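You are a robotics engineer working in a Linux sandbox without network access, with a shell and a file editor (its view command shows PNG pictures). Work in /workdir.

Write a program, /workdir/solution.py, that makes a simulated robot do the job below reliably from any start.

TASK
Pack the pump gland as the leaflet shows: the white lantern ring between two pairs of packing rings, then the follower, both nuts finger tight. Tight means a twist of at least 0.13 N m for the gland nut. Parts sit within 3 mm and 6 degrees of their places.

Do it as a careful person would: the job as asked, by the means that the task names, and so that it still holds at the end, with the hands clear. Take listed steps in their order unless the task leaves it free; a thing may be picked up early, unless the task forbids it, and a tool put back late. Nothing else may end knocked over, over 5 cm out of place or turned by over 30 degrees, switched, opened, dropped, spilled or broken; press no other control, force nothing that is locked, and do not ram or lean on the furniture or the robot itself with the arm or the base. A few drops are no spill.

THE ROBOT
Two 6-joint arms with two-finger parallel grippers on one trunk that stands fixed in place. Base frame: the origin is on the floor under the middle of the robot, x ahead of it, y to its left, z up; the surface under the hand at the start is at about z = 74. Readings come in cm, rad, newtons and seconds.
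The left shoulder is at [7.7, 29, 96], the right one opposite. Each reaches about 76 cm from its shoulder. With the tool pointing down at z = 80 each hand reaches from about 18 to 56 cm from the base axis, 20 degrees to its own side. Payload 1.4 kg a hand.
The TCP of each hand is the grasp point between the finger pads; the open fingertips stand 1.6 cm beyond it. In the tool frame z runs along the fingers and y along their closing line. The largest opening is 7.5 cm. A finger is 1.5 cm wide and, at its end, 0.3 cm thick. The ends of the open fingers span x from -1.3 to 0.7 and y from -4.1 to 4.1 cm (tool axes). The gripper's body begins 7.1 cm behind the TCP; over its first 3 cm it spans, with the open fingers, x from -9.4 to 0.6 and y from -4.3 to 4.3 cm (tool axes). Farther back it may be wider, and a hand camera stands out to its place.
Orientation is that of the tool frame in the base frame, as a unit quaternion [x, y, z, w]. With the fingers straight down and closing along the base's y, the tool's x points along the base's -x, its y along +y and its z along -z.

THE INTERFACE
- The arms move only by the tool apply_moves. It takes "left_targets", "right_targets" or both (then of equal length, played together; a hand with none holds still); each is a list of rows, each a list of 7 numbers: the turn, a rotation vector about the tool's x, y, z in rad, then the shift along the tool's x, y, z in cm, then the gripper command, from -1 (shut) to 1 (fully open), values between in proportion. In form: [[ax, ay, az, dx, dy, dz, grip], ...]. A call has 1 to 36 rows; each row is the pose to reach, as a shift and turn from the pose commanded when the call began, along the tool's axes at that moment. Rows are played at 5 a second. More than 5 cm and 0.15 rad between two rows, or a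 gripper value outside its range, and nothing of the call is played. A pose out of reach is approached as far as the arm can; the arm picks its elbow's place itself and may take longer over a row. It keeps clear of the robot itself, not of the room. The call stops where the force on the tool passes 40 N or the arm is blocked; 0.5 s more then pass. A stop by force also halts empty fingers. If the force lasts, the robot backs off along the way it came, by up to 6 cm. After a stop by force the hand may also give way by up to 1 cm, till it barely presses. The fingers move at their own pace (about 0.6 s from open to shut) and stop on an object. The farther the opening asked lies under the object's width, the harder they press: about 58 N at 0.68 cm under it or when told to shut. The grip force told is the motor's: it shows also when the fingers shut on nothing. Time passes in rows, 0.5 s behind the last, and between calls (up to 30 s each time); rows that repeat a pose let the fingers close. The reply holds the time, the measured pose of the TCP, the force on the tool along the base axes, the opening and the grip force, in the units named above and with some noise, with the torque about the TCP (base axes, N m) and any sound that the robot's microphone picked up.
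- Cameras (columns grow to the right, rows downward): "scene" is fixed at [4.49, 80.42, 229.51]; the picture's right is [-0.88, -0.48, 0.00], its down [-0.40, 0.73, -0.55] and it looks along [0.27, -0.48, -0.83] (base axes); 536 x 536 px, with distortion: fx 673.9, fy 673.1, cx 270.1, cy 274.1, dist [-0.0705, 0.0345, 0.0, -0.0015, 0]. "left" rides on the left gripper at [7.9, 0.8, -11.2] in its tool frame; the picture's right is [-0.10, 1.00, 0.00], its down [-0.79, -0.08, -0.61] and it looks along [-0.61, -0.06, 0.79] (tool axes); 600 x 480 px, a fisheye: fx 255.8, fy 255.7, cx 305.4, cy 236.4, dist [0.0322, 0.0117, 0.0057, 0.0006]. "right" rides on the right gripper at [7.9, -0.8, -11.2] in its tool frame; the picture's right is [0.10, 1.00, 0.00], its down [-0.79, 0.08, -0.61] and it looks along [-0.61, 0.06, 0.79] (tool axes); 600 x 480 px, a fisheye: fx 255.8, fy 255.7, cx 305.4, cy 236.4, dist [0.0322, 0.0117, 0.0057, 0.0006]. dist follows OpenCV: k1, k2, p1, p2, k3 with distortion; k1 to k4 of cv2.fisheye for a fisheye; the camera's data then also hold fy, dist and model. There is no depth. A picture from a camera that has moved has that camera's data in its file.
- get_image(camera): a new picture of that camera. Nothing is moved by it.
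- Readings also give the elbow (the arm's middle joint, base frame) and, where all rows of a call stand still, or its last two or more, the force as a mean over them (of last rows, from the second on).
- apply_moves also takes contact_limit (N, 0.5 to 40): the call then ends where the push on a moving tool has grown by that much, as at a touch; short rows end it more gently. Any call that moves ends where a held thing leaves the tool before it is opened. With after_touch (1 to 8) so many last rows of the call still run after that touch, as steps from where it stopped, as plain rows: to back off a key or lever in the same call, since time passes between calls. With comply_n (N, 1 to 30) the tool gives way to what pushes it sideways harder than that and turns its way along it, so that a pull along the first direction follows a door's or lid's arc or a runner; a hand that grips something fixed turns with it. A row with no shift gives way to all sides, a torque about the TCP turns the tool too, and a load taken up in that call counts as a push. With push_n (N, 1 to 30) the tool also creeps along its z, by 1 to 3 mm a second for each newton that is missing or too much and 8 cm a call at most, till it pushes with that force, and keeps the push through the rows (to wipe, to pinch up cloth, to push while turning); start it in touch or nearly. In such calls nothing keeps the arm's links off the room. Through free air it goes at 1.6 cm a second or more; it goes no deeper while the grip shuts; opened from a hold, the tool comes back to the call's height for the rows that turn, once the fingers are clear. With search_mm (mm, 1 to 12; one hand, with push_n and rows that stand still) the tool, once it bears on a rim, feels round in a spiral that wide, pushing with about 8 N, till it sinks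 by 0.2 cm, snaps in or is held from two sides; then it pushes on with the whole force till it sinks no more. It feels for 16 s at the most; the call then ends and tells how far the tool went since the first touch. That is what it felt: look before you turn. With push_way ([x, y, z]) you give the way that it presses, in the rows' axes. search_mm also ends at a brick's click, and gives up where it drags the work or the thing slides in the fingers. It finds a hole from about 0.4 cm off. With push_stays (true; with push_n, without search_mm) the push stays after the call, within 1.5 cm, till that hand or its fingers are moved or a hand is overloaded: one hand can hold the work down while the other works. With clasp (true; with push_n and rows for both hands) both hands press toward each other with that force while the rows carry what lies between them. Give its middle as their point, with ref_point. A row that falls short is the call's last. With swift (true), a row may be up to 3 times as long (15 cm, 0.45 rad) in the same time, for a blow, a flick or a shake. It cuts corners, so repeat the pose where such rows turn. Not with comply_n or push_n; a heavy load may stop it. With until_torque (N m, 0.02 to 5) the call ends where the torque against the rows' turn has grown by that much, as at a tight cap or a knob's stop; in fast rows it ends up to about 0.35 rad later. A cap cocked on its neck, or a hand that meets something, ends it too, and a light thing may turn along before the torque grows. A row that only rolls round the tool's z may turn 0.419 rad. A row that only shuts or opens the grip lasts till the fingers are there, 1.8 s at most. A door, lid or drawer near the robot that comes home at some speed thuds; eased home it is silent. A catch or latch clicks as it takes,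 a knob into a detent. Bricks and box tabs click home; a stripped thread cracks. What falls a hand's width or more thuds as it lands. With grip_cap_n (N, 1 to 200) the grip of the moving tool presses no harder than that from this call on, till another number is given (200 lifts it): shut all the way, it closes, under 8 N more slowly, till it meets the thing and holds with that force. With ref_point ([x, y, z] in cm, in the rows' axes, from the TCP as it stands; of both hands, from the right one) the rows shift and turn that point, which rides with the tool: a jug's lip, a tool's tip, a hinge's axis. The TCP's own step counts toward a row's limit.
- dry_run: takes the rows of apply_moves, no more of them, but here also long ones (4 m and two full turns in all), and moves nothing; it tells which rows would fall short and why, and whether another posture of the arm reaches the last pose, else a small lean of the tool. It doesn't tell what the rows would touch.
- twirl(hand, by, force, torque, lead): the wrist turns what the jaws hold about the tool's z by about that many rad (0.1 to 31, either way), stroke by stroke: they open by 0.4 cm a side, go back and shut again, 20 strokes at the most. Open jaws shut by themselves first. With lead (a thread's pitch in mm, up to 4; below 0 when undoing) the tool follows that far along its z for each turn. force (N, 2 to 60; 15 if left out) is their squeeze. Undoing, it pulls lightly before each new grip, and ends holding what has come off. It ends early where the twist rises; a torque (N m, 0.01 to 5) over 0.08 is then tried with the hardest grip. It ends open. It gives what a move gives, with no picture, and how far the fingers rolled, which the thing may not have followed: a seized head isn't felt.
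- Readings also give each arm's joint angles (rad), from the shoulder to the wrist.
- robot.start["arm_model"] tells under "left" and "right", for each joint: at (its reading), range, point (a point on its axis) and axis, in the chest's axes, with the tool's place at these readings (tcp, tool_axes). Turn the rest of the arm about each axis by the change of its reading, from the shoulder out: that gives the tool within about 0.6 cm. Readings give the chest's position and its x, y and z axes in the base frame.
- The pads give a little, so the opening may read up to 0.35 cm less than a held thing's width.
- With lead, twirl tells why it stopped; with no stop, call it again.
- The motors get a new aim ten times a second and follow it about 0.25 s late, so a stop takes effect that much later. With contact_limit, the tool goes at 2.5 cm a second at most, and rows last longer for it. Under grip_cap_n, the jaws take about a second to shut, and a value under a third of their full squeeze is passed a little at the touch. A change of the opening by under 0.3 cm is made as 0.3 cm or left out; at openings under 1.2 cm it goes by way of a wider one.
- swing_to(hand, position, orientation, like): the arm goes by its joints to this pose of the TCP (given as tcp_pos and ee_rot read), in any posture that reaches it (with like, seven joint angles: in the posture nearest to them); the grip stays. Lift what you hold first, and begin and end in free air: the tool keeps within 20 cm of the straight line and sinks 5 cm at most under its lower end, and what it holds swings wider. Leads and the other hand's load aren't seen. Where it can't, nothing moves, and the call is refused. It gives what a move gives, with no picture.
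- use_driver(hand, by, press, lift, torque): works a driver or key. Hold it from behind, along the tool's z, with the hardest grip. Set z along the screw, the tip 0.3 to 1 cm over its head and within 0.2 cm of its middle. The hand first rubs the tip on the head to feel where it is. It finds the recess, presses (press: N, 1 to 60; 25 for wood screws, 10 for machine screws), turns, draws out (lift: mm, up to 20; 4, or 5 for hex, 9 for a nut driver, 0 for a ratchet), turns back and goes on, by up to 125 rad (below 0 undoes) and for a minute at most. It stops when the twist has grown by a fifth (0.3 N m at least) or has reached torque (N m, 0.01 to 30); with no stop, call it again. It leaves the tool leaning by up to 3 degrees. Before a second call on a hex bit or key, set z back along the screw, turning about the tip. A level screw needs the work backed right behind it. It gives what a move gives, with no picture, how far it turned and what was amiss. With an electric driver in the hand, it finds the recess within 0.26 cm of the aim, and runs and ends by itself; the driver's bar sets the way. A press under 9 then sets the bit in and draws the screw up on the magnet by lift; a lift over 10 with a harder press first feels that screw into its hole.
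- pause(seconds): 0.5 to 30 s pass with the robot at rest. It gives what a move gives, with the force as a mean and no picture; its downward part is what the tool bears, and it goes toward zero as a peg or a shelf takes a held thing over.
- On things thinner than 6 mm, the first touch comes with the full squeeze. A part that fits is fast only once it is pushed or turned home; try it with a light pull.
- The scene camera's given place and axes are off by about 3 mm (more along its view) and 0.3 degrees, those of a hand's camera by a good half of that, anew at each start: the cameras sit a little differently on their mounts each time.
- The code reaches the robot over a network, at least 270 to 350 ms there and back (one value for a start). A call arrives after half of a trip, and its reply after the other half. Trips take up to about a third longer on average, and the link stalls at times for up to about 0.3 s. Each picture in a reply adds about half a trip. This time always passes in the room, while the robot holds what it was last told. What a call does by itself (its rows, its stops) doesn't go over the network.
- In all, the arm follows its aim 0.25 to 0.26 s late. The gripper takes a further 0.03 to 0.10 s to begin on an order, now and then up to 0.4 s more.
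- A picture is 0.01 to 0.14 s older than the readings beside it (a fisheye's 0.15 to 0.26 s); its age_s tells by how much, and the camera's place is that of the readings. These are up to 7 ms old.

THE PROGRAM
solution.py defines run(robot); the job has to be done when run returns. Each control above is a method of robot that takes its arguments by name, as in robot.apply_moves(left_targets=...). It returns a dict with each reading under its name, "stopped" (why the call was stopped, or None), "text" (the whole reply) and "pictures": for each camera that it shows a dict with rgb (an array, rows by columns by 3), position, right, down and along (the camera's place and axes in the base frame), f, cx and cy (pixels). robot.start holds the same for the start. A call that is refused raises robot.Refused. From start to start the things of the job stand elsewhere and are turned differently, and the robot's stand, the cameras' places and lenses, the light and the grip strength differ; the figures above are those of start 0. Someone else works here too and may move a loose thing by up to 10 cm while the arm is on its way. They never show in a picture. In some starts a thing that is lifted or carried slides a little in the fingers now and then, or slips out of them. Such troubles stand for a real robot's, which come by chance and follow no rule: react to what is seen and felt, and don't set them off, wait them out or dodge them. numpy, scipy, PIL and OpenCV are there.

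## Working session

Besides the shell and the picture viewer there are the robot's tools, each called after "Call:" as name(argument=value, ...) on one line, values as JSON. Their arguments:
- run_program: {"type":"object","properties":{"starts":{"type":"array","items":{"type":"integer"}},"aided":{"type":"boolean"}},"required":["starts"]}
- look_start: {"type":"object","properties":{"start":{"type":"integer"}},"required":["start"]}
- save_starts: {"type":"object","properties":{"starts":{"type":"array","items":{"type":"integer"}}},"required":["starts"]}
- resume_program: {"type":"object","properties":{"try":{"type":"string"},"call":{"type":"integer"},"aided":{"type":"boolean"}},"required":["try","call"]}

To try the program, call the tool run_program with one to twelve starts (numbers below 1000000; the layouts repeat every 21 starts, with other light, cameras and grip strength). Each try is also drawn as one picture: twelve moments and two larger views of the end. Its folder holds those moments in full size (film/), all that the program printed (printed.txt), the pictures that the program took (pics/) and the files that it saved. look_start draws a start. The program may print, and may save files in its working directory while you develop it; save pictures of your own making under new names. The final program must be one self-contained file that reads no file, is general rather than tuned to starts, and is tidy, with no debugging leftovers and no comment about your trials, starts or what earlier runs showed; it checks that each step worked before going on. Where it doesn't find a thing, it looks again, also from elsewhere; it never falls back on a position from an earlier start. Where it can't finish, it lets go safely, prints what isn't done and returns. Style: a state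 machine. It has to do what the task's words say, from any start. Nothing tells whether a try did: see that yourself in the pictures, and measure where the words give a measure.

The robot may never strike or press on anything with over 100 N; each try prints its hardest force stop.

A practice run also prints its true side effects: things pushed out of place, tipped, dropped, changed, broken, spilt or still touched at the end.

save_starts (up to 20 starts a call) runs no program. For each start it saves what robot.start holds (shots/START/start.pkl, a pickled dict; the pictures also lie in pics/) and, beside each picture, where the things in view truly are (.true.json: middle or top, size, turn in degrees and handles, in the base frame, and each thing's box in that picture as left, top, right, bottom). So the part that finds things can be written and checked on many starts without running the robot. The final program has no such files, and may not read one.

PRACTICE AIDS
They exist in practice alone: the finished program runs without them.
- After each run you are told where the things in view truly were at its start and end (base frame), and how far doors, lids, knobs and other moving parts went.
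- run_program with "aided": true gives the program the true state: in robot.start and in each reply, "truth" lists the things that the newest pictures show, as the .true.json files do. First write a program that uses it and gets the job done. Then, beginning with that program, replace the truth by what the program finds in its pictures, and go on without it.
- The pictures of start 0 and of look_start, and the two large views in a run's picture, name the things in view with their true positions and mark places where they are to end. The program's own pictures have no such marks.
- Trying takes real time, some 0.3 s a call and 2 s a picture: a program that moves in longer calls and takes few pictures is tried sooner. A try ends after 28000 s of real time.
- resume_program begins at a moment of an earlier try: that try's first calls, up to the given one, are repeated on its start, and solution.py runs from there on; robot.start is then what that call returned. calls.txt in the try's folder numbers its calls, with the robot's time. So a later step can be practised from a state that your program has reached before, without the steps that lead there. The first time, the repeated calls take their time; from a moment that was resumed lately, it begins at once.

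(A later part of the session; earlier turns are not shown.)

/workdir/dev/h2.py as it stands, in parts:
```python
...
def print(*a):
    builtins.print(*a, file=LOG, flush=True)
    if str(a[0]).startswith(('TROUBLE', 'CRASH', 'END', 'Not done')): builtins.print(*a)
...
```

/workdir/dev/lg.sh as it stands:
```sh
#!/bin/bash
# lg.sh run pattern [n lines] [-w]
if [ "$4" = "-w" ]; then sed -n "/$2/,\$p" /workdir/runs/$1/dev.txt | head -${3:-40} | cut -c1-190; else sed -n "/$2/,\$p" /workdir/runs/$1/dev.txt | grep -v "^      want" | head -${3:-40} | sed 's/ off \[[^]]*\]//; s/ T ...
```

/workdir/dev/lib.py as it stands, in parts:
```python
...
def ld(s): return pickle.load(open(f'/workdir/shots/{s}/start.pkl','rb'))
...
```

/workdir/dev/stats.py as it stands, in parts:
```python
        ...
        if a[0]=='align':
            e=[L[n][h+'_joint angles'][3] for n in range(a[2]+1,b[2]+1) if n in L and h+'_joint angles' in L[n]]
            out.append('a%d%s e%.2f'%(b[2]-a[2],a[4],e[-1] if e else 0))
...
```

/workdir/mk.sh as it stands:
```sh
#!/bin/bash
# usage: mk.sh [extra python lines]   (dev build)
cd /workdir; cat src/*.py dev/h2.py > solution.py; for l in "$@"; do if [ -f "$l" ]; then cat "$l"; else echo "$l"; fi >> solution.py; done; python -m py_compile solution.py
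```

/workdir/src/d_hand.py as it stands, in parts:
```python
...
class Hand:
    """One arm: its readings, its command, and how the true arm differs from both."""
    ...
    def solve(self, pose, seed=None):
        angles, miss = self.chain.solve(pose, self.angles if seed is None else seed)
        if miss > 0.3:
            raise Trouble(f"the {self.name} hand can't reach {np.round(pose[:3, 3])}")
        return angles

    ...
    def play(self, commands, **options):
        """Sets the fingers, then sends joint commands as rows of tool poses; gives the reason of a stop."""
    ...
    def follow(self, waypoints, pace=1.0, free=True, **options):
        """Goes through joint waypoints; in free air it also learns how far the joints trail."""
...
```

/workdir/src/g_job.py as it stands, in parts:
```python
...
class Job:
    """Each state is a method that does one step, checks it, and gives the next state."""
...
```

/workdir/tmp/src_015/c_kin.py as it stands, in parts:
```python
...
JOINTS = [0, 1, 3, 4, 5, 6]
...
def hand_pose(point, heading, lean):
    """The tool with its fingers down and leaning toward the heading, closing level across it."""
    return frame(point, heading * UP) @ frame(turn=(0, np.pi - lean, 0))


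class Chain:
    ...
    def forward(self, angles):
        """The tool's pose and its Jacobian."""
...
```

```bash
cd /workdir && cat src/a_geom.py src/b_fit.py
```

```text
from collections import namedtuple
from contextlib import suppress
from dataclasses import dataclass
from functools import cache, partial
from itertools import product

import cv2
import numpy as np
from scipy.spatial.transform import Rotation

# ------------------------------------------------------------------ geometry

UP = np.array([0.0, 0.0, 1.0])


def frame(shift=(0, 0, 0), turn=(0, 0, 0)):
    """A pose from a shift and a rotation vector."""
    pose = np.eye(4)
    pose[:3, :3] = Rotation.from_rotvec(np.array(turn, float)).as_matrix()
    pose[:3, 3] = shift
    return pose


def inverse(pose):
    return np.linalg.inv(pose)


def carry(pose, points):
    return np.asarray(points, float) @ pose[:3, :3].T + pose[:3, 3]


def turn_of(pose):
    return Rotation.from_matrix(pose[:3, :3]).as_rotvec()


def yaw_of(pose):
    return np.arctan2(pose[1, 0], pose[0, 0])


def wrap(angle, period=2 * np.pi):
    return (angle + period / 2) % period - period / 2


def unit(vectors):
    return vectors / (np.linalg.norm(vectors, axis=-1, keepdims=True) + 1e-12)


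def shifted(pose, by):
    return frame(by) @ pose


def turned(pose, point, turn):
    return frame(point, turn) @ frame(-np.asarray(point)) @ pose


def level_way(heading):
    return np.array([np.cos(heading), np.sin(heading), 0.0])


def tilt_of(pose):
    return np.arccos(np.clip(pose[2, 2], -1, 1))


class View:
    """One picture with its lens and the camera's pose as the robot reads it."""

    def __init__(self, picture):
        self.rgb = np.asarray(picture["rgb"], np.float32)
        axes = np.array([picture["right"], picture["down"], picture["along"]], float).T
        self.pose = frame(picture["position"], Rotation.from_matrix(axes).as_rotvec())
        self.focal = np.array([picture["f"], picture.get("fy", picture["f"])])
        self.centre = np.array([picture["cx"], picture["cy"]])
        self.dist = np.asarray(picture.get("dist", np.zeros(5)), float)
        self.fisheye = picture.get("model") == "fisheye"
        self.eye, self.anchored = self.pose, False
        self.unlit = np.zeros(self.rgb.shape[:2], np.uint8)
        if self.fisheye:
            black = (cv2.blur(self.rgb.max(2), (5, 5)) < 8).astype(np.uint8)
            rows, columns = np.indices(black.shape)
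            black[np.hypot(columns - self.centre[0], rows - self.centre[1]) < 1.1 * self.focal[0]] = 0
            self.unlit = cv2.dilate(black, np.ones((13, 13), np.uint8))
        self.blocked = self.unlit.copy()

    def project(self, points):
        """Pixels of points given in the camera's frame."""
        k, xy, z = self.dist, points[..., :2], points[..., 2:]
        if self.fisheye:
            r = np.linalg.norm(xy, axis=-1, keepdims=True) + 1e-9
            angle = np.minimum(np.arctan2(r, z), 1.6)
            a2 = angle ** 2
            flat = xy / r * angle * (1 + a2 * (k[0] + a2 * (k[1] + a2 * (k[2] + a2 * k[3]))))
        else:
            xy = np.clip(xy / np.maximum(z, 1e-3), -2, 2)
            r2 = (xy ** 2).sum(-1, keepdims=True)
            skew = k[[3, 2]]
            flat = xy * (1 + r2 * (k[0] + r2 * (k[1] + r2 * k[4])) + 2 * (xy @ skew)[..., None]) + r2 * skew
        return flat * self.focal + self.centre

    def sees(self, pixels):
        height, width = self.blocked.shape
        x, y = np.rint(pixels[..., 0]).astype(int), np.rint(pixels[..., 1]).astype(int)
        inside = (x > 2) & (y > 2) & (x < width - 3) & (y < height - 3)
        return inside & (self.blocked[y.clip(0, height - 1), x.clip(0, width - 1)] == 0)

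    def sample(self, pixels):
        pixels = pixels.astype(np.float32)
        return cv2.remap(self.rgb, pixels[..., 0], pixels[..., 1], cv2.INTER_CUBIC,
                         borderMode=cv2.BORDER_REPLICATE)

    def cover(self, mask, points):
        """Marks the outline of some points (camera frame) in a mask."""
        outline = cv2.convexHull(np.rint(self.project(points)).astype(np.int32))
        cv2.fillConvexPoly(mask, outline, 1)
        cv2.polylines(mask, [outline], True, 1, 3)


# ------------------------------------------------- shapes and outline fitting

# Colour mixes that are higher inside an outline than outside it.
BLUE = (-0.5, -0.5, 1.0)
NOT_GREEN = (0.8, -1.0, 0.2)
WARM = (1.0, -0.5, -0.5)
DARK = (-0.2, -0.2, -0.2)
LIGHT = (0.2, 0.2, 0.2)
ANY = (0.0, 0.0, 0.0)

Fit = namedtuple("Fit", "pose share count")


class Prism:
    """The hull of some discs (x, y, radius) between two heights, with rounded rims.

    outline, crease and hole are the colour mixes of its silhouette, of its near upper rim and
    of its holes; None leaves that edge out of the fit. Of a see_through hole only the gap shows.
    """

    def __init__(self, discs, bottom, top, outline=None, crease=None, holes=(), hole=None,
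                 see_through=False, rounding=0.0, foot=True, step=0.3):
        self.discs = np.array(discs, float)
        self.bottom, self.top, self.rounding, self.foot = bottom, top, rounding, foot
        self.outline, self.crease, self.holes, self.hole = outline, crease, holes, hole
        self.see_through, self.step = see_through, step
        angles = np.linspace(0, 2 * np.pi, 721) + 1e-4
        self.directions = np.c_[np.cos(angles), np.sin(angles)]
        self.support = self.farthest(self.directions)
        self.rim, self.normals = self.spread(self.support)
        self.corners = np.array([(x, y, z) for x, y in self.support[:-1:20] for z in (bottom, top)])
        self.walls = self.directions[:-1:20]
        self.offsets = (self.support[:-1:20] * self.walls).sum(1) - 0.3 * rounding

    def farthest(self, directions):
        best = self.discs[np.argmax(directions @ self.discs[:, :2].T + self.discs[:, 2], 1)]
        return best[:, :2] + best[:, 2:] * directions

    def spread(self, loop):
        """Evenly spaced points of a closed loop, with their outward normals."""
        along = np.r_[0, np.cumsum(np.linalg.norm(np.diff(loop, axis=0), axis=1))]
        count = max(12, int(along[-1] / self.step))
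        marks = (np.arange(count) + 0.5) * along[-1] / count
        points = np.c_[np.interp(marks, along, loop[:, 0]), np.interp(marks, along, loop[:, 1])]
        piece = np.searchsorted(along, marks)
        way = unit(loop[piece] - loop[piece - 1])
        return points, np.c_[way[:, 1], -way[:, 0]]

    def grazing(self, rim, normals, eye):
        """Where sight lines graze the wall, and whether the wall faces the eye there."""
        facing = ((eye[:2] - rim) * normals).sum(1)
        front = facing > 0
        height = np.where(front, self.bottom + self.rounding, self.top - self.rounding)
        out = unit(np.c_[normals * np.maximum(eye[2] - height, 0.1)[:, None], -facing])
        return np.c_[rim - self.rounding * normals, height] + self.rounding * out, out, front

    def edges(self, eye):
        """(points, tangents, outward directions, colour mix) of each edge seen from the eye."""
        def level(points, normals, out, keep, mix):
            tangents = np.c_[-normals[:, 1], normals[:, 0], np.zeros(len(normals))]
            return points[keep], tangents[keep], out[keep], mix

        def near_rim(rim, normals, front, mix):
            points = np.c_[rim - 0.3 * self.rounding * normals, np.full(len(rim), self.top - 0.3 * self.rounding)]
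            return level(points, normals, np.c_[normals, -np.ones(len(rim))], front, mix)

        found = []
        points, out, front = self.grazing(self.rim, self.normals, eye)
        if self.outline:
            found.append(level(points, self.normals, out, ~front | self.foot, self.outline))
            heights = np.arange(self.bottom + self.rounding + 0.1, self.top - self.rounding, self.step)
            facing = ((eye[:2] - self.support) * self.directions).sum(1) > 0
            for i in np.flatnonzero(facing[1:] != facing[:-1]):
                ones = np.ones((len(heights), 1))
                found.append((np.c_[ones * self.support[i], heights], ones * UP,
                              ones * np.r_[self.directions[i], 0], self.outline))
        if self.crease:
            found.append(near_rim(self.rim, self.normals, front, self.crease))
        for x, y, radius in self.holes if self.hole else ():
            rim, normals = self.spread((x, y) + radius * self.directions)
            points, out, front = self.grazing(rim, -normals, eye)
            if not self.see_through:
                found.append(near_rim(rim, -normals, front, self.hole))
                found.append(level(points, -normals, out, ~front, self.hole))
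                continue
            for height, keep in ((self.top - 0.5 * self.rounding, front), (self.bottom + 0.5 * self.rounding, ~front)):
                share = (height - points[:, 2:]) / (eye[2] - points[:, 2:])
                mouth = points[:, :2] + share * (eye[:2] - points[:, :2])
                keep = keep & (np.linalg.norm(mouth - (x, y), axis=1) < radius)
                found.append(level(points, -normals, out, keep, self.hole))
        return found

    def hides(self, points, eye, margin):
        """Whether the sight lines from the points to the eye pass through the prism."""
        planes = np.r_[np.c_[self.walls, np.zeros(len(self.walls))], [UP, -UP]]
        room = np.r_[self.offsets, self.top, -self.bottom] + margin - points @ planes.T
        rate = (eye - points) @ planes.T
        share = room / np.where(np.abs(rate) < 1e-9, 1e-9, rate)
        enter = np.where(rate < 0, share, 0).max(1)
        leave = np.where(rate >= 0, share, 1).min(1)
        return np.maximum(enter, 0.02) < leave

    def gap(self, points):
        """About how near the points come to the prism or to the space under it."""
        aside = (points[:, :2] @ self.walls.T - self.offsets).max(1)
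        return np.maximum(aside, points[:, 2] - self.top).min()


def visible_edges(view, shape, pose, screens=()):
    """The edge points of a shape at a pose (camera frame) that nothing hides."""
    eye = inverse(pose)[:3, 3]
    parts = [(p, t, o, np.tile(mix, (len(p), 1)), np.full(len(p), i))
             for i, prism in enumerate(shape) for p, t, o, mix in prism.edges(eye)]
    points, tangents, outs, mixes, owner = (np.concatenate(column) for column in zip(*parts))
    pixels = view.project(carry(pose, points))
    keep = view.sees(pixels)
    for i, prism in enumerate(shape):
        keep &= (owner == i) | ~prism.hides(points, eye, 0.03)
    for other, other_pose in screens:
        relative = inverse(other_pose) @ pose
        for prism in other:
            keep &= ~prism.hides(carry(relative, points), carry(relative, eye), 0.15)
    along = unit(view.project(carry(pose, points + 0.02 * tangents)) - pixels)
    across = np.c_[along[:, 1], -along[:, 0]]
    outward = view.project(carry(pose, points + 0.02 * outs)) - pixels
    across *= np.sign((across * outward).sum(1))[:, None]
    return points[keep], pixels[keep], across[keep], mixes[keep]


def edge_strength(view, pixels, across, mixes, reach):
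    """How strongly the picture steps at each half pixel across the edge points."""
    offsets = np.arange(-reach - 1, reach + 1.1, 0.5)
    line = pixels[:, None] + offsets[:, None] * across[:, None]
    aside = 0.8 * across[:, None, ::-1] * (1, -1)
    colours = (view.sample(line - aside) + view.sample(line) + view.sample(line + aside)) / 3
    steps = colours[:, :-4] - colours[:, 4:]
    strength = np.where(mixes.any(1)[:, None], (steps * mixes[:, None]).sum(2), 0.3 * np.linalg.norm(steps, axis=2))
    return offsets[2:-2], np.maximum(strength, 0) * view.sees(line[:, 2:-2])


def match_edges(view, pixels, across, mixes, reach):
    """The picture's edge near each point: its offset in pixels and a weight."""
    offsets, strength = edge_strength(view, pixels, across, mixes, reach)
    middle = strength[:, 1:-1]
    peaks = (middle >= strength[:, :-2]) & (middle > strength[:, 2:])
    merit = peaks * np.sqrt(middle) * np.exp(-0.5 * (offsets[1:-1] / (0.8 * reach)) ** 2)
    rows, best = np.arange(len(pixels)), merit.argmax(1) + 1
    before, at, after = (strength[rows, best + i] for i in (-1, 0, 1))
    fine = np.clip(0.5 * (before - after) / np.minimum(before - 2 * at + after, -1e-6), -1, 1)
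    return offsets[best] + 0.5 * fine, (merit.max(1) > 0) * np.clip((at - 2.5) / 8, 0, 1)


def edge_slopes(view, pose, points, across):
    """Pixels across each edge for a small shift and turn of the shape in its own frame."""
    base = view.project(carry(pose, points))
    slope = np.stack([((view.project(carry(pose, points + 1e-3 * axis)) - base) * across).sum(1)
                      for axis in np.eye(3)], 1) / 1e-3
    return np.c_[slope, np.cross(points, slope)]


def fit_shape(view, shape, guess, doubt, reaches=(6, 4, 3, 2, 2), screens=(), start=None):
    """Fits a shape's edges to the picture; poses are in the camera's frame.

    doubt holds the guess's standard errors (shifts in cm, then turns in rad, in the shape's
    frame), or their covariance.
    Gives the pose and the share of the visible edge points that the picture bears out.
    """
    pose = guess if start is None else start
    prior = np.linalg.inv(doubt if np.ndim(doubt) == 2 else np.diag(np.square(doubt)))
    for reach in reaches:
        points, pixels, across, mixes = visible_edges(view, shape, pose, screens)
        if len(points) < 8:
            return guess, 0.0
        offsets, weights = match_edges(view, pixels, across, mixes, reach)
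        slopes = edge_slopes(view, pose, points, across)
        drift = inverse(guess) @ pose
        drift = np.r_[drift[:3, 3], turn_of(drift)]
        step = np.zeros(6)
        for scale in (0.6 * reach, 0.4 * reach, 0.25 * reach, 0.2 * reach):
            trust = weights / (1 + ((offsets - slopes @ step) / scale) ** 2) / max(1.0, 0.4 * reach) ** 2
            step = np.linalg.solve(slopes.T @ (trust[:, None] * slopes) + prior,
                                   slopes.T @ (trust * offsets) - prior @ drift)
        pose = pose @ frame(step[:3], step[3:])
    return pose, float(np.mean((weights > 0.2) & (np.abs(offsets - slopes @ step) < 0.9)))


def search_shape(view, shape, guess, span, screens=()):
    """The guess, moved across the picture by up to span pixels to where the edges fit best."""
    _, pixels, across, mixes = visible_edges(view, shape, guess, screens)
    if len(pixels) < 8:
        return guess
    offsets, strength = edge_strength(view, pixels, across, mixes, int(1.5 * span) + 1)
    strength = cv2.blur(np.sqrt(np.minimum(strength, 30)), (5, 1))
    moves = np.mgrid[-span:span + 1, -span:span + 1].reshape(2, -1).T
    moves = moves[np.linalg.norm(moves, axis=1) <= span]
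    columns = np.rint(2 * (moves @ across.T - offsets[0])).astype(int)
    move = moves[strength[np.arange(len(pixels)), columns].mean(1).argmax()]
    middle = guess[:3, 3]
    slopes = (view.project(middle + 1e-3 * np.eye(3)) - view.project(middle)).T / 1e-3
    shift = np.linalg.pinv(slopes) @ move
    return frame(turn=np.cross(middle, shift) / (middle @ middle)) @ guess


class Wire:
    """Fixed edges, each a polyline with the direction that points out of the body."""

    def __init__(self, lines, mix, step):
        self.found = []
        for corners, out in lines:
            corners = np.array(corners, float)
            for a, b in zip(corners, corners[1:]):
                count = max(2, int(np.linalg.norm(b - a) / step))
                share = (np.arange(count)[:, None] + 0.5) / count
                self.found.append((a + share * (b - a), np.tile(unit(b - a), (count, 1)),
                                   np.tile(out, (count, 1)), mix))

    def edges(self, eye):
        return self.found

    def hides(self, points, eye, margin):
        return np.zeros(len(points), bool)
```

```bash
cd /workdir && ls runs | tail -12; python dev/stats.py '020_*' | cut -c1-200
```

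```text
015_start1
015_start19
015_start3
015_start6
016_start1
017_start1
018_start1
019_start1
020_start24
020_start27
020_start31
020_start33
020_start24 | 0l42 d9 a19 e0.82 | 1r35 d8 a13 e1.52 | 2l42 d7 a11 e0.78 | 3l42 d9 a15 e0.78 | 4l49 d7 a9 e1.14 | 5r42 d8 a32! e1.38 a32! e1.41 a32! e1.39 set_down | 5r35 d8 a32! e1.21 a32! e1.24 a19 e
020_start27 | 0l42 d5 a15 e0.79 | 1l42 d5 a13 e0.92 | 2l42 d9 a9 e0.88 | 3l42 d9 a9 e0.89 | 4l42 d9 a16 e0.87 | 5r49 d5 grasp!
020_start31 | 0l42 d7 a9 e0.89 | 1l42 d9 a17 e0.83 | 2l42 d7 a11 e0.84 | 3l42 d9 a10 e0.81 | 4l42 d9 a11 e0.87 | 5r28 d9 a13 e0.58 thread_shaft! a27 e0.64 thread_shaft! a26 e0.64 thread_shaft! set_dow
020_start33 | 0l42 d8 a13 e0.44 | 1l42 d8 a14 e0.75 | 2l42 d4! | 2r42 d9 a12 e1.67 | 3l42 d20! | 3l42 d21! approach! | 3l42 d20! | 3l49 d20! | 3l49 d20! | 3l42 d20! | 3l42 d20!
    REACH [(69, 'l', "can't take that pose from this posture; short by 0.0 cm and 0.052 rad"), (71, 'l', 'is stretched; short by 1.1 cm and 0.0 rad'), (164, 'l', 'is stretched; short by 1.0 cm and 0.0
```

```bash
cd /workdir && grep -n "== align done 5" runs/020_start24/dev.txt | head -2; dev/lg.sh 020_start24 "== align done 5" 60 -w
```

```text
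387:== align done 5 call 183 t 321
454:== align done 5 call 215 t 370
== align done 5 call 183 t 321
   #184 t324 r rows 9 F [12.1, -3.5, -4.0] T [0.05, -0.12, 0.13] w 5.18 26.8  
      want [2, -251, -31, 201, 4, 43] miss [1, -12, 26, -24, -27, 3] trail [7, -70, -17, -12, -13, 14] lag [[-8, -34, -13, -14, -20, -12], [7, 28, 13, 6, 8, 13]]
   #185 t327 r rows 12 F [2.2, 1.3, -1.6] T [0.04, 0.05, 0.08] w 5.18 27.1  
      want [464, -351, 629, -336, 21, 171] miss [-13, -9, 6, -27, -18, -5] trail [-6, -10, -1, -45, -14, 8] lag [[-8, -34, -13, -24, -20, -12], [-2, 28, 17, 6, -3, 10]]
   @186 pump 0.75/260 jump [ 0.18 -0.05 -0.45] off [ -2  39 -47  68  39 -31] corner [-0.68 -0.42 14.12]
      part 0.61/220 [-0.52  0.34 12.62] tilt [3.3 0.8] yaw 0.0 inhand [1.15 0.01 3.25] TRUE [53.5, -9.7, 87.9] -89.0 2
   #187 t330 r rows 5 F [8.8, 1.1, -5.0] T [-0.06, 0.15, -0.04] w 5.18 27.0  
      want [-10, -20, 46, -65, -12, -13] miss [0, -10, 8, -28, -12, -2] trail [-7, -72, 3, -57, -36, -14] lag [[-8, -41, -13, -29, -28, -14], [-2, 28, 20, 6, -3, 10]]
   @188 pump 0.82/255 jump [ 0.04 -0.27 -0.25] off [ -7  42 -44  66  42 -32] corner [-0.49 -1.21 13.4 ]
      part 0.58/219 [-0.31 -0.43 11.9 ] tilt [2.4 0.3] yaw -0.5 inhand [1.13 0.01 3.26] TRUE [53.7, -10.5, 87.2] -90.0 1
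   #189 t332 r rows 5 F [1.8, -0.2, -4.4] T [-0.08, 0.1, 0.0] w 5.18 26.7  
      want [5, -2, 0, -23, -7, -2] miss [5, -3, -4, -20, -7, -2] trail [4, -30, -23, -51, -40, -2] lag [[-8, -41, -13, -29, -29, -14], [2, 28, 20, 6, -3, 10]]
   #190 t334 r rows 6 F [8.7, 0.2, -4.8] T [-0.13, 0.09, -0.01] w 5.18 26.9  
      want [5, -5, 0, -24, -8, -2] miss [5, 0, 2, -17, -8, -2] trail [8, -67, -17, -49, -40, 0] lag [[-8, -40, -13, -29, -29, -14], [8, 28, 20, 6, -3, 10]]
   #191 t336 r rows 5 F [-3.6, -0.9, -5.5] T [-0.06, -0.04, -0.03] w 5.18 27.2  
      want [5, 1, 0, -15, -7, -2] miss [1, -1, -3, -12, -7, -2] trail [9, -31, -22, -44, -41, 0] lag [[-8, -40, -13, -29, -29, -14], [8, 28, 20, 6, -3, 10]]
   @192 pump 0.78/256 jump [0.05 0.08 0.23] off [ -5  39 -47  67  42 -32] corner [-0.34 -0.89 13.66]
      part 0.63/219 [-0.13 -0.13 12.17] tilt [0.9 0.1] yaw -0.0 inhand [ 1.14 -0.    3.24] TRUE [53.9, -10.2, 87.4] -89.0 0
   #193 t339 r rows 4 F [3.0, -1.1, -3.2] T [0.03, 0.1, 0.06] w 5.18 27.2  
      want [2, 1, 0, -12, 0, 1] miss [-2, 1, 1, -12, -5, 1] trail [6, -29, -18, -44, -13, 0] lag [[-8, -40, -13, -29, -29, -14], [7, 28, 20, 6, -3, 10]]
   #194 t340 r rows 4 F [2.0, -0.5, -4.4] T [-0.01, 0.11, 0.05] w 5.18 26.4  
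      want [-1, 1, 0, -10, 0, 1] miss [-1, 1, 0, -10, -7, 1] trail [2, -29, -19, -42, -11, 0] lag [[-8, -40, -13, -29, -29, -14], [7, 28, 20, 6, -3, 10]]
   #195 t342 r rows 4 F [1.3, -0.9, -4.0] T [-0.1, 0.01, 0.01] w 5.18 27.0  
      want [0, 1, 0, -10, -7, 1] miss [0, 1, 0, -10, -7, 1] trail [0, -29, -19, -42, -42, 0] lag [[-8, -40, -13, -29, -29, -14], [7, 28, 20, 6, -3, 10]]
   @196 pump 0.78/256 jump [ 0.02 -0.1  -0.03] off [ -7  39 -47  68  43 -32] corner [-0.28 -0.99 13.59]
      part 0.60/219 [-0.06 -0.19 12.07] tilt [1.3 0.7] yaw -0.2 inhand [1.11 0.01 3.29] TRUE [53.9, -10.2, 87.3] -89.0 1
   #197 t344 r rows 4 F [-1.3, -1.0, -4.6] T [-0.07, -0.01, 0.0] w 5.18 26.8  
      want [1, 0, 0, -10, -8, -1] miss [-1, 0, 0, -10, -8, -1] trail [6, -29, -19, -42, -43, 0] lag [[-8, -40, -13, -29, -29, -14], [6, 28, 20, 6, -3, 10]]
   #198 t346 r rows 4 F [-0.1, -0.6, -4.1] T [-0.1, 0.02, -0.01] w 5.18 26.9  
      want [0, 0, 0, -10, -6, -1] miss [0, 0, 0, -10, -6, -1] trail [0, -29, -19, -42, -41, 0] lag [[-8, -40, -13, -29, -29, -14], [6, 28, 20, 6, -3, 10]]
   #199 t348 r rows 4 F [0.9, 0.3, -3.3] T [-0.09, 0.02, 0.02] w 5.18 27.3  
      want [0, 0, 0, -10, -6, -1] miss [0, 0, 0, -10, -6, -1] trail [0, -29, -19, -42, -41, 0] lag [[-8, -40, -13, -29, -29, -14], [6, 28, 20, 6, -3, 10]]
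   @200 pump 0.76/256 jump [-0.01  0.09  0.01] off [ -5  39 -47  67  43 -31] corner [-0.33 -0.81 13.6 ]
      part 0.62/219 [-0.12 -0.01 12.09] tilt [1.2 0.7] yaw -0.0 inhand [1.11 0.01 3.28] TRUE [53.9, -10.1, 87.4] -89.0 1
   #201 t350 r rows 4 F [-0.4, 1.4, -3.6] T [-0.07, -0.01, -0.01] w 5.18 27.1  
      want [-1, -1, 0, -8, -3, -1] miss [2, -1, 0, -8, -3, -1] trail [-5, -29, -19, -40, -37, 2] lag [[-6, -40, -13, -29, -29, -14], [6, 28, 20, 6, -3, 10]]
   #202 t352 r rows 4 F [1.2, 0.9, -3.8] T [-0.12, 0.03, -0.03] w 5.18 27.5  
      want [1, 0, 0, -8, -6, -1] miss [1, 0, 0, -8, -6, -1] trail [0, -29, -19, -41, -41, -2] lag [[-6, -40, -13, -29, -29, -14], [6, 28, 20, 6, -3, 10]]
   #203 t353 r rows 4 F [1.1, 0.4, -4.6] T [-0.07, -0.01, -0.01] w 5.18 27.3  
      want [1, 0, 0, -8, -6, -1] miss [1, 0, 0, -8, -6, -1] trail [0, -29, -19, -41, -41, 0] lag [[-6, -40, -13, -29, -29, -14], [6, 28, 20, 6, -3, 10]]
   @204 pump 0.79/257 jump [ 0.04 -0.1  -0.  ] off [ -7  39 -47  67  43 -31] corner [-0.23 -1.04 13.6 ]
      part 0.59/219 [-0.   -0.23 12.08] tilt [1.2 0.7] yaw -0.2 inhand [1.1  0.01 3.3 ] TRUE [54.0, -10.3, 87.4] -90.0 1
   #205 t356 r rows 4 F [2.6, -0.6, -4.3] T [-0.09, 0.05, -0.04] w 5.18 26.4  
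      want [2, 0, 0, -8, -7, -1] miss [2, 0, 0, -8, -7, -1] trail [9, -29, -19, -40, -42, 0] lag [[-6, -40, -13, -29, -29, -14], [8, 28, 20, 6, -3, 10]]
   #206 t357 r rows 4 F [0.5, -0.7, -4.4] T [-0.1, 0.03, -0.04] w 5.18 27.1  
      want [2, 0, 0, -8, -7, -1] miss [1, 0, 0, -8, -7, -1] trail [9, -29, -19, -40, -42, 0] lag [[-6, -40, -13, -29, -29, -14], [9, 28, 20, 6, -3, 10]]
   #207 t359 r rows 4 F [2.2, -0.6, -4.0] T [-0.1, 0.01, -0.01] w 5.18 27.2  
      want [1, 0, 0, -8, -7, -1] miss [-1, 0, 0, -8, -7, -1] trail [8, -29, -19, -40, -41, 0] lag [[-6, -40, -13, -29, -29, -14], [8, 28, 20, 6, -3, 10]]
   @208 pump 0.78/258 jump [-0.01  0.01  0.01] off [ -7  39 -47  68  43 -32] corner [-0.3  -0.89 13.61]
      part 0.59/219 [-0.08 -0.05 12.09] tilt [1.7 0.6] yaw -0.1 inhand [1.08 0.01 3.32] TRUE [53.9, -10.1, 87.4] -89.0 1
   #209 t361 r rows 4 F [1.2, 0.6, -4.4] T [-0.08, 0.06, -0.01] w 5.18 27.3  
      want [0, -1, 0, -7, -1, -1] miss [0, -1, 0, -7, -1, -1] trail [2, -29, -19, -40, -37, 0] lag [[-6, -40, -13, -29, -29, -14], [8, 28, 20, 6, -3, 10]]
   #210 t363 r rows 4 F [1.5, 0.4, -4.0] T [-0.08, 0.04, -0.01] w 5.18 26.9  
      want [0, -1, 0, -7, -1, -1] miss [0, -1, 0, -7, -1, -1] trail [0, -29, -19, -40, -37, 0] lag [[-6, -40, -13, -29, -29, -14], [8, 28, 20, 6, -3, 10]]
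   #211 t365 r rows 4 F [4.1, 0.9, -3.3] T [-0.1, 0.06, -0.01] w 5.18 26.7  
      want [0, -1, 0, -7, -1, -1] miss [0, -1, 0, -7, -1, -1] trail [0, -29, -19, -40, -37, 0] lag [[-6, -40, -13, -29, -29, -14], [8, 28, 20, 6, -3, 10]]
   @212 pump 0.79/258 jump [-0.01  0.02 -0.  ] off [ -7  39 -47  68  43 -32] corner [-0.31 -0.87 13.6 ]
      part 0.60/221 [-0.07  0.06 12.07] tilt [1.1 0.8] yaw 0.3 inhand [1.02 0.01 3.39] TRUE [53.9, -10.1, 87.4] -89.0 1
   #213 t367 r rows 4 F [3.3, 0.6, -3.7] T [-0.12, 0.07, 0.01] w 5.18 26.9  
```

```bash
cd /workdir && cat > tmp/lagfit.py <<'E'
import re,glob,sys,numpy as np,ast
rows=[]
for f in glob.glob('runs/01[0-5]_*/dev.txt')+glob.glob('runs/020_*/dev.txt'):
    st=None;done=None;hand=None
    for l in open(f):
        m=re.match(r'== (\w+) done (\d+)',l)
        if m: st,done=m.group(1),int(m.group(2))
        m=re.match(r'   #\d+ t\d+ (\w) rows',l)
        if m: hand=m.group(1)
        m=re.match(r'      want (\[.*?\]) miss (\[.*?\]) trail (\[.*?\])',l)
        if m and st=='align':
            w,mi,t=(np.array(ast.literal_eval(x)) for x in m.groups())
            rows.append((f.split('/')[1],hand,done==5,w,w-mi,t))
for j in range(6):
    for load in (False,True):
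        out=[]
        for s in (-1,1):
            v=[r[5][j] for r in rows if r[2]==load and s*r[4][j]>=3 and s*r[3][j]>0]
            st=[r[5][j] for r in rows if r[2]==load and abs(r[4][j])<1 and s*r[3][j]>3]
            out.append('%+d: moving n%d %s stuck n%d %s'%(s,len(v),np.percentile(v,[10,50,90]).round() if v else '',len(st),np.percentile(st,[10,50,90]).round() if st else ''))
        print('joint',j,'load' if load else 'free',' | '.join(out))
E
python tmp/lagfit.py; python - <<'E'
import pickle,numpy as np,sys
sys.path.insert(0,'/workdir/dev')
E
sed -n 1,40p dev/lib.py
```

```text
joint 0 free -1: moving n95 [-9. -6. -2.] stuck n0  | +1: moving n98 [-2.  5.  9.] stuck n17 [ 5.  8. 10.]
joint 0 load -1: moving n20 [-9. -7. -5.] stuck n0  | +1: moving n24 [0. 6. 9.] stuck n4 [5. 8. 9.]
joint 1 free -1: moving n119 [-43. -33.  23.] stuck n8 [-44. -40. -35.] | +1: moving n200 [-4. 25. 31.] stuck n9 [27. 29. 35.]
joint 1 load -1: moving n55 [-72. -58. -20.] stuck n26 [-67. -53. -50.] | +1: moving n26 [-9.  2.  8.] stuck n6 [ 5.  8. 11.]
joint 2 free -1: moving n105 [-29.  -2.  25.] stuck n0  | +1: moving n34 [ 6. 16. 23.] stuck n0 
joint 2 load -1: moving n23 [-49. -29.   3.] stuck n0  | +1: moving n20 [-7.  0. 10.] stuck n0 
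joint 3 free -1: moving n175 [-28. -21. -14.] stuck n8 [-32. -26. -22.] | +1: moving n202 [-29.  15.  24.] stuck n10 [18. 21. 26.]
joint 3 load -1: moving n79 [-54. -33.  -8.] stuck n74 [-44. -40. -37.] | +1: moving n29 [-19.   0.  10.] stuck n4 [ 6. 22. 31.]
joint 4 free -1: moving n123 [-22. -17. -12.] stuck n4 [-19. -18. -16.] | +1: moving n110 [12. 16. 20.] stuck n11 [17. 20. 23.]
joint 4 load -1: moving n18 [-55. -36. -29.] stuck n102 [-45. -38. -35.] | +1: moving n16 [-16.   3.  48.] stuck n32 [33. 34. 38.]
joint 5 free -1: moving n59 [-15. -12.  -9.] stuck n3 [-20. -18. -17.] | +1: moving n109 [ 9. 13. 18.] stuck n4 [12. 16. 17.]
joint 5 load -1: moving n27 [-15. -12.  -9.] stuck n1 [-17. -17. -17.] | +1: moving n24 [ 8. 12. 18.] stuck n1 [11. 11. 11.]
import glob,json,pickle,sys,os
for _f in sorted(glob.glob('/workdir/src/*.py')): exec(compile(open(_f).read(),_f,'exec'))
np.set_printoptions(precision=2,suppress=True,linewidth=200)
def ld(s): return pickle.load(open(f'/workdir/shots/{s}/start.pkl','rb'))
def loadpic(f):
    p=json.load(open(f+'.json'));p['rgb']=cv2.imread(f+'.png')[...,::-1];return p
def draw(view,items,sc=4,pad=12,box=None,gam=0.75):
    P=[visible_edges(view,it[0],it[1],it[2] if len(it)>2 else ())[1] for it in items]
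    A=np.concatenate(P);h,w=view.rgb.shape[:2]
    if box is None:
        a,b=np.maximum(A.min(0)-pad,0).astype(int);c,d=np.minimum(A.max(0)+pad,(w,h)).astype(int)
    else: a,b,c,d=box
    im=(255*(view.rgb[b:d,a:c,::-1]/255)**gam).astype(np.uint8)
    im=cv2.resize(im,None,fx=sc,fy=sc,interpolation=cv2.INTER_CUBIC)
    for p,col in zip(P,[(0,255,255),(0,0,255),(255,0,255),(0,255,0)]*5):
        for u in p: cv2.circle(im,tuple(np.rint((u-(a,b)+.5)*sc*16-8).astype(int)),16,col,-1,cv2.LINE_AA,4)
    return im
def tile(ims,cols,out,labels=None):
    H=max(i.shape[0] for i in ims);W=max(i.shape[1] for i in ims)
    ims=[np.pad(i,((0,H-i.shape[0]),(0,W-i.shape[1]),(0,0))) for i in ims]
    if labels:
        for i,l in zip(ims,labels): cv2.putText(i,str(l),(4,16),0,.55,(0,255,255),1)
    while len(ims)%cols: ims.append(np.zeros_like(ims[0]))
    cv2.imwrite(out,np.vstack([np.hstack(ims[i:i+cols]) for i in range(0,len(ims),cols)]),[cv2.IMWRITE_JPEG_QUALITY,90] if out.endswith('jpg') else [])
def truth_of(s):
    T={}
    for f in glob.glob(f'/workdir/shots/{s}/pics/*.true.json'):
        for t in json.load(open(f))['things']: T[(t['name'],tuple(t['centre']))]=t
    return [t for k,t in sorted(T.items())]
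def loadv(f):
    d=pickle.load(open(f,'rb'));v=View(d['picture']);v.eye=d['eye'];v.masked=np.unpackbits(d['blocked']).reshape(v.unlit.shape);v.blocked=v.masked;v.d=d;return v
```

```bash
cd /workdir && cat > tmp/lagfit2.py <<'E'
import re,glob,sys,ast
exec(open('dev/lib.py').read())
S=ld(1)
class R: start=S
H={n:Hand(R,n) for n in('left','right')}
rows=[]
for f in glob.glob('runs/01[0-5]_*/dev.txt')+glob.glob('runs/020_*/dev.txt'):
    try: log={e[0]:e for e in pickle.load(open(f.replace('dev.txt','log.pkl'),'rb'))}
    except Exception as e: continue
    st=None;done=None;hand=None
    for l in open(f):
        m=re.match(r'== (\w+) done (\d+)',l)
        if m: st,done=m.group(1),int(m.group(2))
        m=re.match(r'   #(\d+) t\d+ (\w) rows',l)
        if m: n,hand=int(m.group(1)),{'l':'left','r':'right'}[m.group(2)]
        m=re.match(r'      want (\[.*?\]) miss (\[.*?\]) trail (\[.*?\])',l)
        if m and st=='align' and done==5 and n in log:
            w,mi,t=(np.array(ast.literal_eval(x)) for x in m.groups())
            q=np.array(log[n][3][hand+'_joint angles'])[JOINTS]
            J=H[hand].chain.forward(q)[1][2]
            rows.append((f.split('/')[1],hand,J,w,w-mi,t,n))
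for j in (1,2,3,4):
    print('joint',j)
    for run in sorted({r[0] for r in rows}):
        rr=[r for r in rows if r[0]==run]
        o=[]
        for s in (-1,1):
            v=[r[5][j] for r in rr if s*r[4][j]>=3 and s*r[3][j]>0 and abs(r[3][j])<100]
            st=[r[5][j] for r in rr if abs(r[4][j])<1 and s*r[3][j]>3]
            o.append('%+d mov %s stuck %s'%(s,(len(v),int(np.median(v))) if v else '-',(len(st),int(s*max(s*np.array(st)))) if st else '-'))
        print('  ',run,rr[0][1][0],'Jz %.0f..%.0f'%(min(r[2][j] for r in rr),max(r[2][j] for r in rr)),' | '.join(o))
E
python tmp/lagfit2.py
```

```text
joint 1
   013_start19 r Jz -46..-46 -1 mov (9, -44) stuck (7, -61) | +1 mov - stuck -
   014_start19 r Jz -47..-46 -1 mov (1, -64) stuck (1, -68) | +1 mov (1, 11) stuck -
   015_start1 r Jz -50..-49 -1 mov (3, -66) stuck (8, -59) | +1 mov - stuck -
   015_start19 r Jz -50..-46 -1 mov (1, -49) stuck (6, -59) | +1 mov - stuck -
   015_start6 r Jz -56..-45 -1 mov (4, -52) stuck - | +1 mov - stuck -
   020_start24 r Jz -55..-35 -1 mov (12, -62) stuck - | +1 mov (12, 4) stuck (2, 10)
   020_start31 r Jz -51..-34 -1 mov (17, -63) stuck (4, -74) | +1 mov (10, -3) stuck (4, 12)
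joint 2
   013_start19 r Jz -25..-25 -1 mov - stuck - | +1 mov (1, -7) stuck -
   014_start19 r Jz -25..-24 -1 mov (1, -20) stuck - | +1 mov - stuck -
   015_start1 r Jz -30..-29 -1 mov - stuck - | +1 mov (2, 6) stuck -
   015_start19 r Jz -31..-24 -1 mov - stuck - | +1 mov (1, -1) stuck -
   015_start6 r Jz -33..-30 -1 mov (2, -45) stuck - | +1 mov (2, 1) stuck -
   020_start24 r Jz -34..-31 -1 mov (6, -37) stuck - | +1 mov (7, 0) stuck -
   020_start31 r Jz -32..-26 -1 mov (3, -7) stuck - | +1 mov (3, -3) stuck -
joint 3
   013_start19 r Jz 0..1 -1 mov (9, -13) stuck - | +1 mov - stuck (2, 32)
   014_start19 r Jz 1..1 -1 mov (3, -6) stuck - | +1 mov - stuck -
   015_start1 r Jz -5..-4 -1 mov (8, -35) stuck (4, -40) | +1 mov - stuck -
   015_start19 r Jz -5..1 -1 mov (6, -15) stuck - | +1 mov - stuck -
   015_start6 r Jz -9..-6 -1 mov - stuck - | +1 mov - stuck -
   020_start24 r Jz -11..-6 -1 mov (27, -45) stuck (67, -46) | +1 mov (4, 5) stuck -
   020_start31 r Jz -8..-2 -1 mov (20, -18) stuck (3, -36) | +1 mov (11, 8) stuck (2, 14)
joint 4
   013_start19 r Jz 6..6 -1 mov - stuck - | +1 mov - stuck (18, 40)
   014_start19 r Jz 6..6 -1 mov - stuck - | +1 mov - stuck (3, 45)
   015_start1 r Jz -5..-5 -1 mov (2, -28) stuck - | +1 mov (1, 9) stuck -
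   015_start19 r Jz 5..6 -1 mov - stuck - | +1 mov (2, 42) stuck (11, 36)
   015_start6 r Jz -9..-7 -1 mov (1, -56) stuck - | +1 mov (2, -46) stuck -
   020_start24 r Jz -7..-1 -1 mov (1, -42) stuck (98, -53) | +1 mov (2, -13) stuck -
   020_start31 r Jz -5..4 -1 mov (9, -34) stuck (4, -36) | +1 mov (6, 2) stuck -
```

```bash
cd /workdir && python - <<'E'
exec(open('dev/lib.py').read())
import re
log=pickle.load(open('runs/020_start33/log.pkl','rb'))
S=ld(1)
class R: start=S
for e in log:
    if e[1]=='apply_moves' and 'left_targets' in e[2] and (60<=e[0]<=76 or 160<=e[0]<=166):
        t=[l for l in e[3]['text'].split('\n') if 'short' in l or 'reach' in l]
        print(e[0],len(e[2]['left_targets']),np.array(e[3]['left_joint angles'])[JOINTS],(t or [''])[0][:230])
print(Hand(R,'left').chain.low,Hand(R,'left').chain.high)
E
grep -n "^   #6[89] \|^   #7[0-3] " -A1 runs/020_start33/dev.txt | grep want | cut -c1-130
```

```text
61 4 [0.67 1.06 0.75 0.65 1.56 0.03] 
62 4 [0.67 1.06 0.74 0.66 1.56 0.02] 
63 4 [0.68 1.06 0.75 0.66 1.55 0.03] 
65 17 [0.68 1.09 0.74 0.65 1.56 0.03] 
67 6 [0.68 1.07 0.85 0.54 1.56 0.02] 
69 2 [0.68 1.08 0.85 0.54 1.56 0.02] left hand out of reach, approached as far as the arm can: row 1 (row 1: the arm can't take that pose from this posture; short by 0.0 cm and 0.052 rad)
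71 6 [0.67 1.24 0.34 0.95 1.55 0.02] left hand out of reach, approached as far as the arm can: row 4 (row 4: the arm is stretched; short by 1.1 cm and 0.0 rad)
72 12 [ 0.39  0.7   1.37  0.49  1.49 -0.05] 
74 6 [ 0.39  0.71  1.19  0.7   1.49 -0.05] 
75 7 [ 0.38  0.7   1.28  0.49  1.48 -0.06] 
76 8 [ 0.39  0.85  1.51  0.1   1.49 -0.06] 
160 5 [0.38 1.29 0.74 0.53 1.64 0.14] 
161 6 [0.38 1.31 0.71 0.56 1.64 0.14] 
162 10 [0.38 1.17 0.47 0.91 1.64 0.13] 
164 6 [0.37 1.24 0.31 0.99 1.64 0.13] left hand out of reach, approached as far as the arm can: row 2 (row 2: the arm is stretched; short by 1.0 cm and 0.0 rad)
165 12 [ 0.02  0.5   1.85  0.18  1.23 -0.32] 
166 7 [ 0.02  0.39  1.78  0.32  1.23 -0.32] 
[-2.58 -1.54  0.03 -1.54  0.03 -2.06] [3.02 2.06 3.05 1.54 3.11 2.06]
150-      want [0, -18, -229, 247, 0, 0] miss [0, -175, 284, -163, 2, 0] trail [5, -151, 264, -149, 6, 0] lag [[-7, -35, -9, -26, 
152-      want [-280, -593, 1052, -515, -59, -86] miss [5, -59, 17, -56, 9, -9] trail [-2, -93, 33, -82, -6, -20] lag [[-3, -45, -
```

```bash
cd /workdir && sed -n 134,156p runs/020_start33/dev.txt | cut -c1-210; python - <<'E'
exec(open('dev/lib.py').read())
log=pickle.load(open('runs/020_start33/log.pkl','rb'))
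np.set_printoptions(precision=3)
for e in log:
    if e[0] in (67,69,71): print(e[0],np.array(e[2]['left_targets']),{k:v for k,v in e[2].items() if k!='left_targets'})
E
```

```text
== thread_shaft done 1 call 64 t 109
   #65 t114 l rows 17 F [-1.6, 1.3, 2.1] T [0.04, 0.13, -0.03] w 4.28 25.6  
      want [0, 29, 0, 0, 0, 0] miss [0, -3, 6, 3, -2, 0] trail [0, 23, 6, -23, 16, 2] lag [[-7, -35, -20, -26, -16, -12], [8, 26, 16, 14, 18, 12]]
   @66 pump 0.78/288 jump [-0.03 -0.04  0.08] off [  23  -54  102 -104    7  -21] corner [-0.23  0.17 10.73]
      part 0.97/39 [-0.08  0.07 10.52] tilt [ 1.4 -0.7] yaw -22.5 inhand [0.75 0.01 1.88] TRUE [54.0, -10.0, 85.0] -106.0 2
== drop_ring done 1 call 66 t 114
   #67 t116 l rows 6 F [7.4, -5.5, 0.1] T [0.0, 0.17, 0.0] w 4.28 26.0  
      want [1, -14, 118, -131, 4, -3] miss [-1, 4, 7, -16, 4, -3] trail [7, -29, 23, -42, 21, -14] lag [[-7, -35, -20, -26, -16, -12], [8, 26, 16, 14, 18, 12]]
   @68 pump 0.73/262 jump [ 0.16  0.01 -0.18] off [  22  -46   93 -104    8  -22] corner [-0.16  0.11  8.91]
   #69 t119 l rows 2 F [0.3, -0.5, -0.4] T [0.01, -0.01, 0.0] w 5.8 0.0  left hand out of reach, approached as far as the arm can: row 1 (row 1: the arm can't take that pose from this posture; short by 0.0 cm a
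== check_ring done 1 call 69 t 119
   @70 pump 0.77/292 jump [ 0.   -0.    0.08] off [  22  -46   91 -101    9  -23] corner [-0.15  0.1   8.9 ]
      MOUTH 1.00/30 [('p', 76.9), ('p', 77.9)]
== choose done 2 call 70 t 119
== approach done 2 call 70 t 119
   #71 t121 l rows 6 F [1.8, -2.7, 1.0] T [0.11, -0.03, 0.01] w 5.8 0.0  left hand out of reach, approached as far as the arm can: row 4 (row 4: the arm is stretched; short by 1.1 cm and 0.0 rad)
      want [0, -18, -229, 247, 0, 0] miss [0, -175, 284, -163, 2, 0] trail [5, -151, 264, -149, 6, 0] lag [[-7, -35, -9, -26, -16, -12], [8, 15, 16, 4, 18, 12]]
   #72 t124 l rows 12 F [0.3, -1.0, -4.2] T [0.07, 0.07, 0.09] w 6.19 0.0  
      want [-280, -593, 1052, -515, -59, -86] miss [5, -59, 17, -56, 9, -9] trail [-2, -93, 33, -82, -6, -20] lag [[-3, -45, -9, -29, -9, -18], [8, 15, 27, 4, 18, 12]]
   @73 pump 0.87/316 WIDE jump [-1.47  0.41 -1.99] off [ 12  -7  52 -47   3 -37] corner [-1.02 18.9  10.36]
== descend done 2 call 73 t 124 left lantern ring cost 8.5 at [57.05  7.19 73.98] head -30 lean 42 open 6.2 seat -40
   #74 t128 l rows 6 F [-0.5, -0.2, -3.5] T [-0.03, -0.11, -0.02] w 6.19 0.1  
      want [0, -47, -130, 178, 0, 0] miss [0, -52, 55, -32, 0, 0] trail [0, -95, 45, -29, -2, 0] lag [[-3, -46, 1, -29, -9, -18], [8, 15, 27, -7, 18, 12]]
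67 [[ 0.017 -0.06   0.002 -1.922 -0.297 -1.666 -1.   ]
 [ 0.002 -0.069  0.025 -1.589 -0.414 -1.101 -1.   ]
 [ 0.002 -0.075  0.025 -1.381 -0.41  -0.773 -1.   ]
 [ 0.002 -0.076  0.025 -1.21  -0.406 -0.551 -1.   ]
 [ 0.002 -0.077  0.025 -1.153 -0.405 -0.478 -1.   ]
 [ 0.002 -0.077  0.025 -1.153 -0.405 -0.478 -1.   ]] {}
69 [[ 0.     0.    -0.     0.     0.     0.     0.541]
 [ 0.     0.    -0.     0.     0.     0.     0.541]] {}
71 [[ 0.016  0.01  -0.021 -1.483  0.125 -2.02   0.541]
 [ 0.016  0.01  -0.021 -2.668  0.128 -3.626  0.541]
 [ 0.015  0.071 -0.021 -1.204  0.128 -2.729  0.541]
 [ 0.015  0.069 -0.021 -1.852  0.13  -3.567  0.541]
 [ 0.015  0.069 -0.021 -2.06   0.131 -3.853  0.541]
 [ 0.015  0.069 -0.021 -2.06   0.131 -3.853  0.541]] {}
```

```bash
cd /workdir && cat > tmp/x_sync.py <<'E'
def run(robot):
    import builtins
    P=builtins.print
    job=Job(robot); h=job.hands[1]
    last={}
    note=h.note
    def note2(rep): last.update(rep); note(rep)
    h.note=note2
    def rep(tag):
        t=[l for l in last['text'].split('\n') if not l.startswith(('t:','left_','right_','chest','truth'))]
        P(tag,'t',last['t'],'q',np.round(h.motors,3).tolist(),'trail',np.rint(1000*(h.command-h.motors)).astype(int),'F',last['left_force'],last['left_wrist_torque'],' '.join(t)[:250])
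    def sync():
        try:
            pose=h.chain.forward(h.motors)[0]; m=h.motors
            r=robot.swing_to(hand='left',position=pose[:3,3].tolist(),orientation=Rotation.from_matrix(pose[:3,:3]).as_quat().tolist(),like=np.insert(h.motors,2,0).tolist())
            h.note(r); h.aim,h.command=pose,m; rep('sync')
        except robot.Refused as e: P('refused',e)
    def mv(tag,*a,**k):
        h.follow([h.chain.solve(hand_pose(*a),h.angles,0.03)[0]],**k); rep(tag)
    mv('a',(40,30,95),0,0.6); sync()
    mv('b',(45,30,95),0,0.6,free=False)
    mv('c',(40,30,95),0,0.6,free=False)
    for e in (0.6,0.5,0.45,0.4,0.35,0.3,0.25,0.2,0.1):
        q=np.array([0.1,1.1-e/2.5,e,1.0-e/2,1.57,0]); h.play([q]); rep('elbow %.2f'%e)
        if 'out of reach' in last['text']: break
    sync()
    mv('d',(45,30,95),0,0.6,free=False)
    mv('e',(40,30,95),0,0.6,free=False)
    mv('low',(30,30,79),0,0.6); sync()
    mv('low',(30,30,77),0,0.6); sync()
    mv('low',(30,30,76),0,0.6); sync()
    mv('up',(30,30,95),0,0.6)
E
./mk.sh tmp/x_sync.py
```

```text
(no output)
```

Call:
run_program(starts=[1], aided=true)

```text
start 1: the program crashed; ended at 8 s after 5 calls; force stops 0; side effects: none; picture: runs/021_start1/film.png
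truly, at the start (base frame, cm): packing ring middle [46.4, 2.6, 74.5], turned -64.0 degrees; packing ring middle [43.0, 10.2, 74.5], turned -92.0 degrees; lantern ring middle [57.3, 14.7, 74.7], turned -71.0 degrees; packing ring middle [64.5, 12.5, 74.5], turned -74.0 degrees; packing ring middle [49.1, 21.6, 74.5], turned -57.0 degrees; gland follower middle [58.0, -32.4, 75.3], turned -116.0 degrees; gland nut middle [45.9, -23.5, 74.5], turned -65.0 degrees; gland nut middle [40.0, -39.8, 74.5], turned -52.0 degrees
truly, at the end (base frame, cm): packing ring middle [46.4, 2.6, 74.5], turned -64.0 degrees; packing ring middle [43.0, 10.2, 74.5], turned -92.0 degrees; lantern ring middle [57.3, 14.7, 74.7], turned -71.0 degrees; packing ring middle [64.5, 12.5, 74.5], turned -74.0 degrees; packing ring middle [49.1, 21.6, 74.5], turned -57.0 degrees; gland follower middle [58.0, -32.4, 75.3], turned -116.0 degrees; gland nut middle [45.9, -23.5, 74.5], turned -65.0 degrees; gland nut middle [40.0, -39.8, 74.5], turned -52.0 degrees
a t 2.6 q [-0.003, -0.101, 2.112, 0.538, 1.567, -0.003] trail [-10 -26  17 -22 -16 -14] F [5.1, -1.5, 1.3] [-0.02, 0.1, 0.07] left joints allow a turn about the tool's z of: [2.094, -2.094]
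sync t 3.6 q [-0.003, -0.099, 2.114, 0.538, 1.569, -0.003] trail [ 0 -2 -2  0 -2  0] F [-0.4, -0.3, -0.4] [-0.01, 0.03, 0.01] 
b t 5.5 q [-0.002, 0.098, 1.918, 0.531, 1.569, -0.003] trail [ -1  18 -18 -18   0   0] F [-5.7, 0.6, -1.7] [-0.03, 0.07, 0.01] left joints allow a turn about the tool's z of: [2.094, -2.094]
c t 7.3 q [-0.002, -0.106, 2.117, 0.532, 1.569, -0.003] trail [  0 -21   9  18   0   0] F [6.5, 0.1, 1.5] [-0.01, -0.05, 0.0] left joints allow a turn about the tool's z of: [2.094, -2.094]
Traceback (most recent call last):
  File "solution.py", line 1620, in run
    q=np.array([0.1,1.1-e/2.5,e,1.0-e/2,1.57,0]); h.play([q]); rep('elbow %.2f'%e)
                                                  ~~~~~~^^^^^
  File "solution.py", line 618, in play
    reply = self.robot.apply_moves(**{self.name + "_targets": rows}, **options)
Refused: row 1 steps farther than a row can; nothing moved
```

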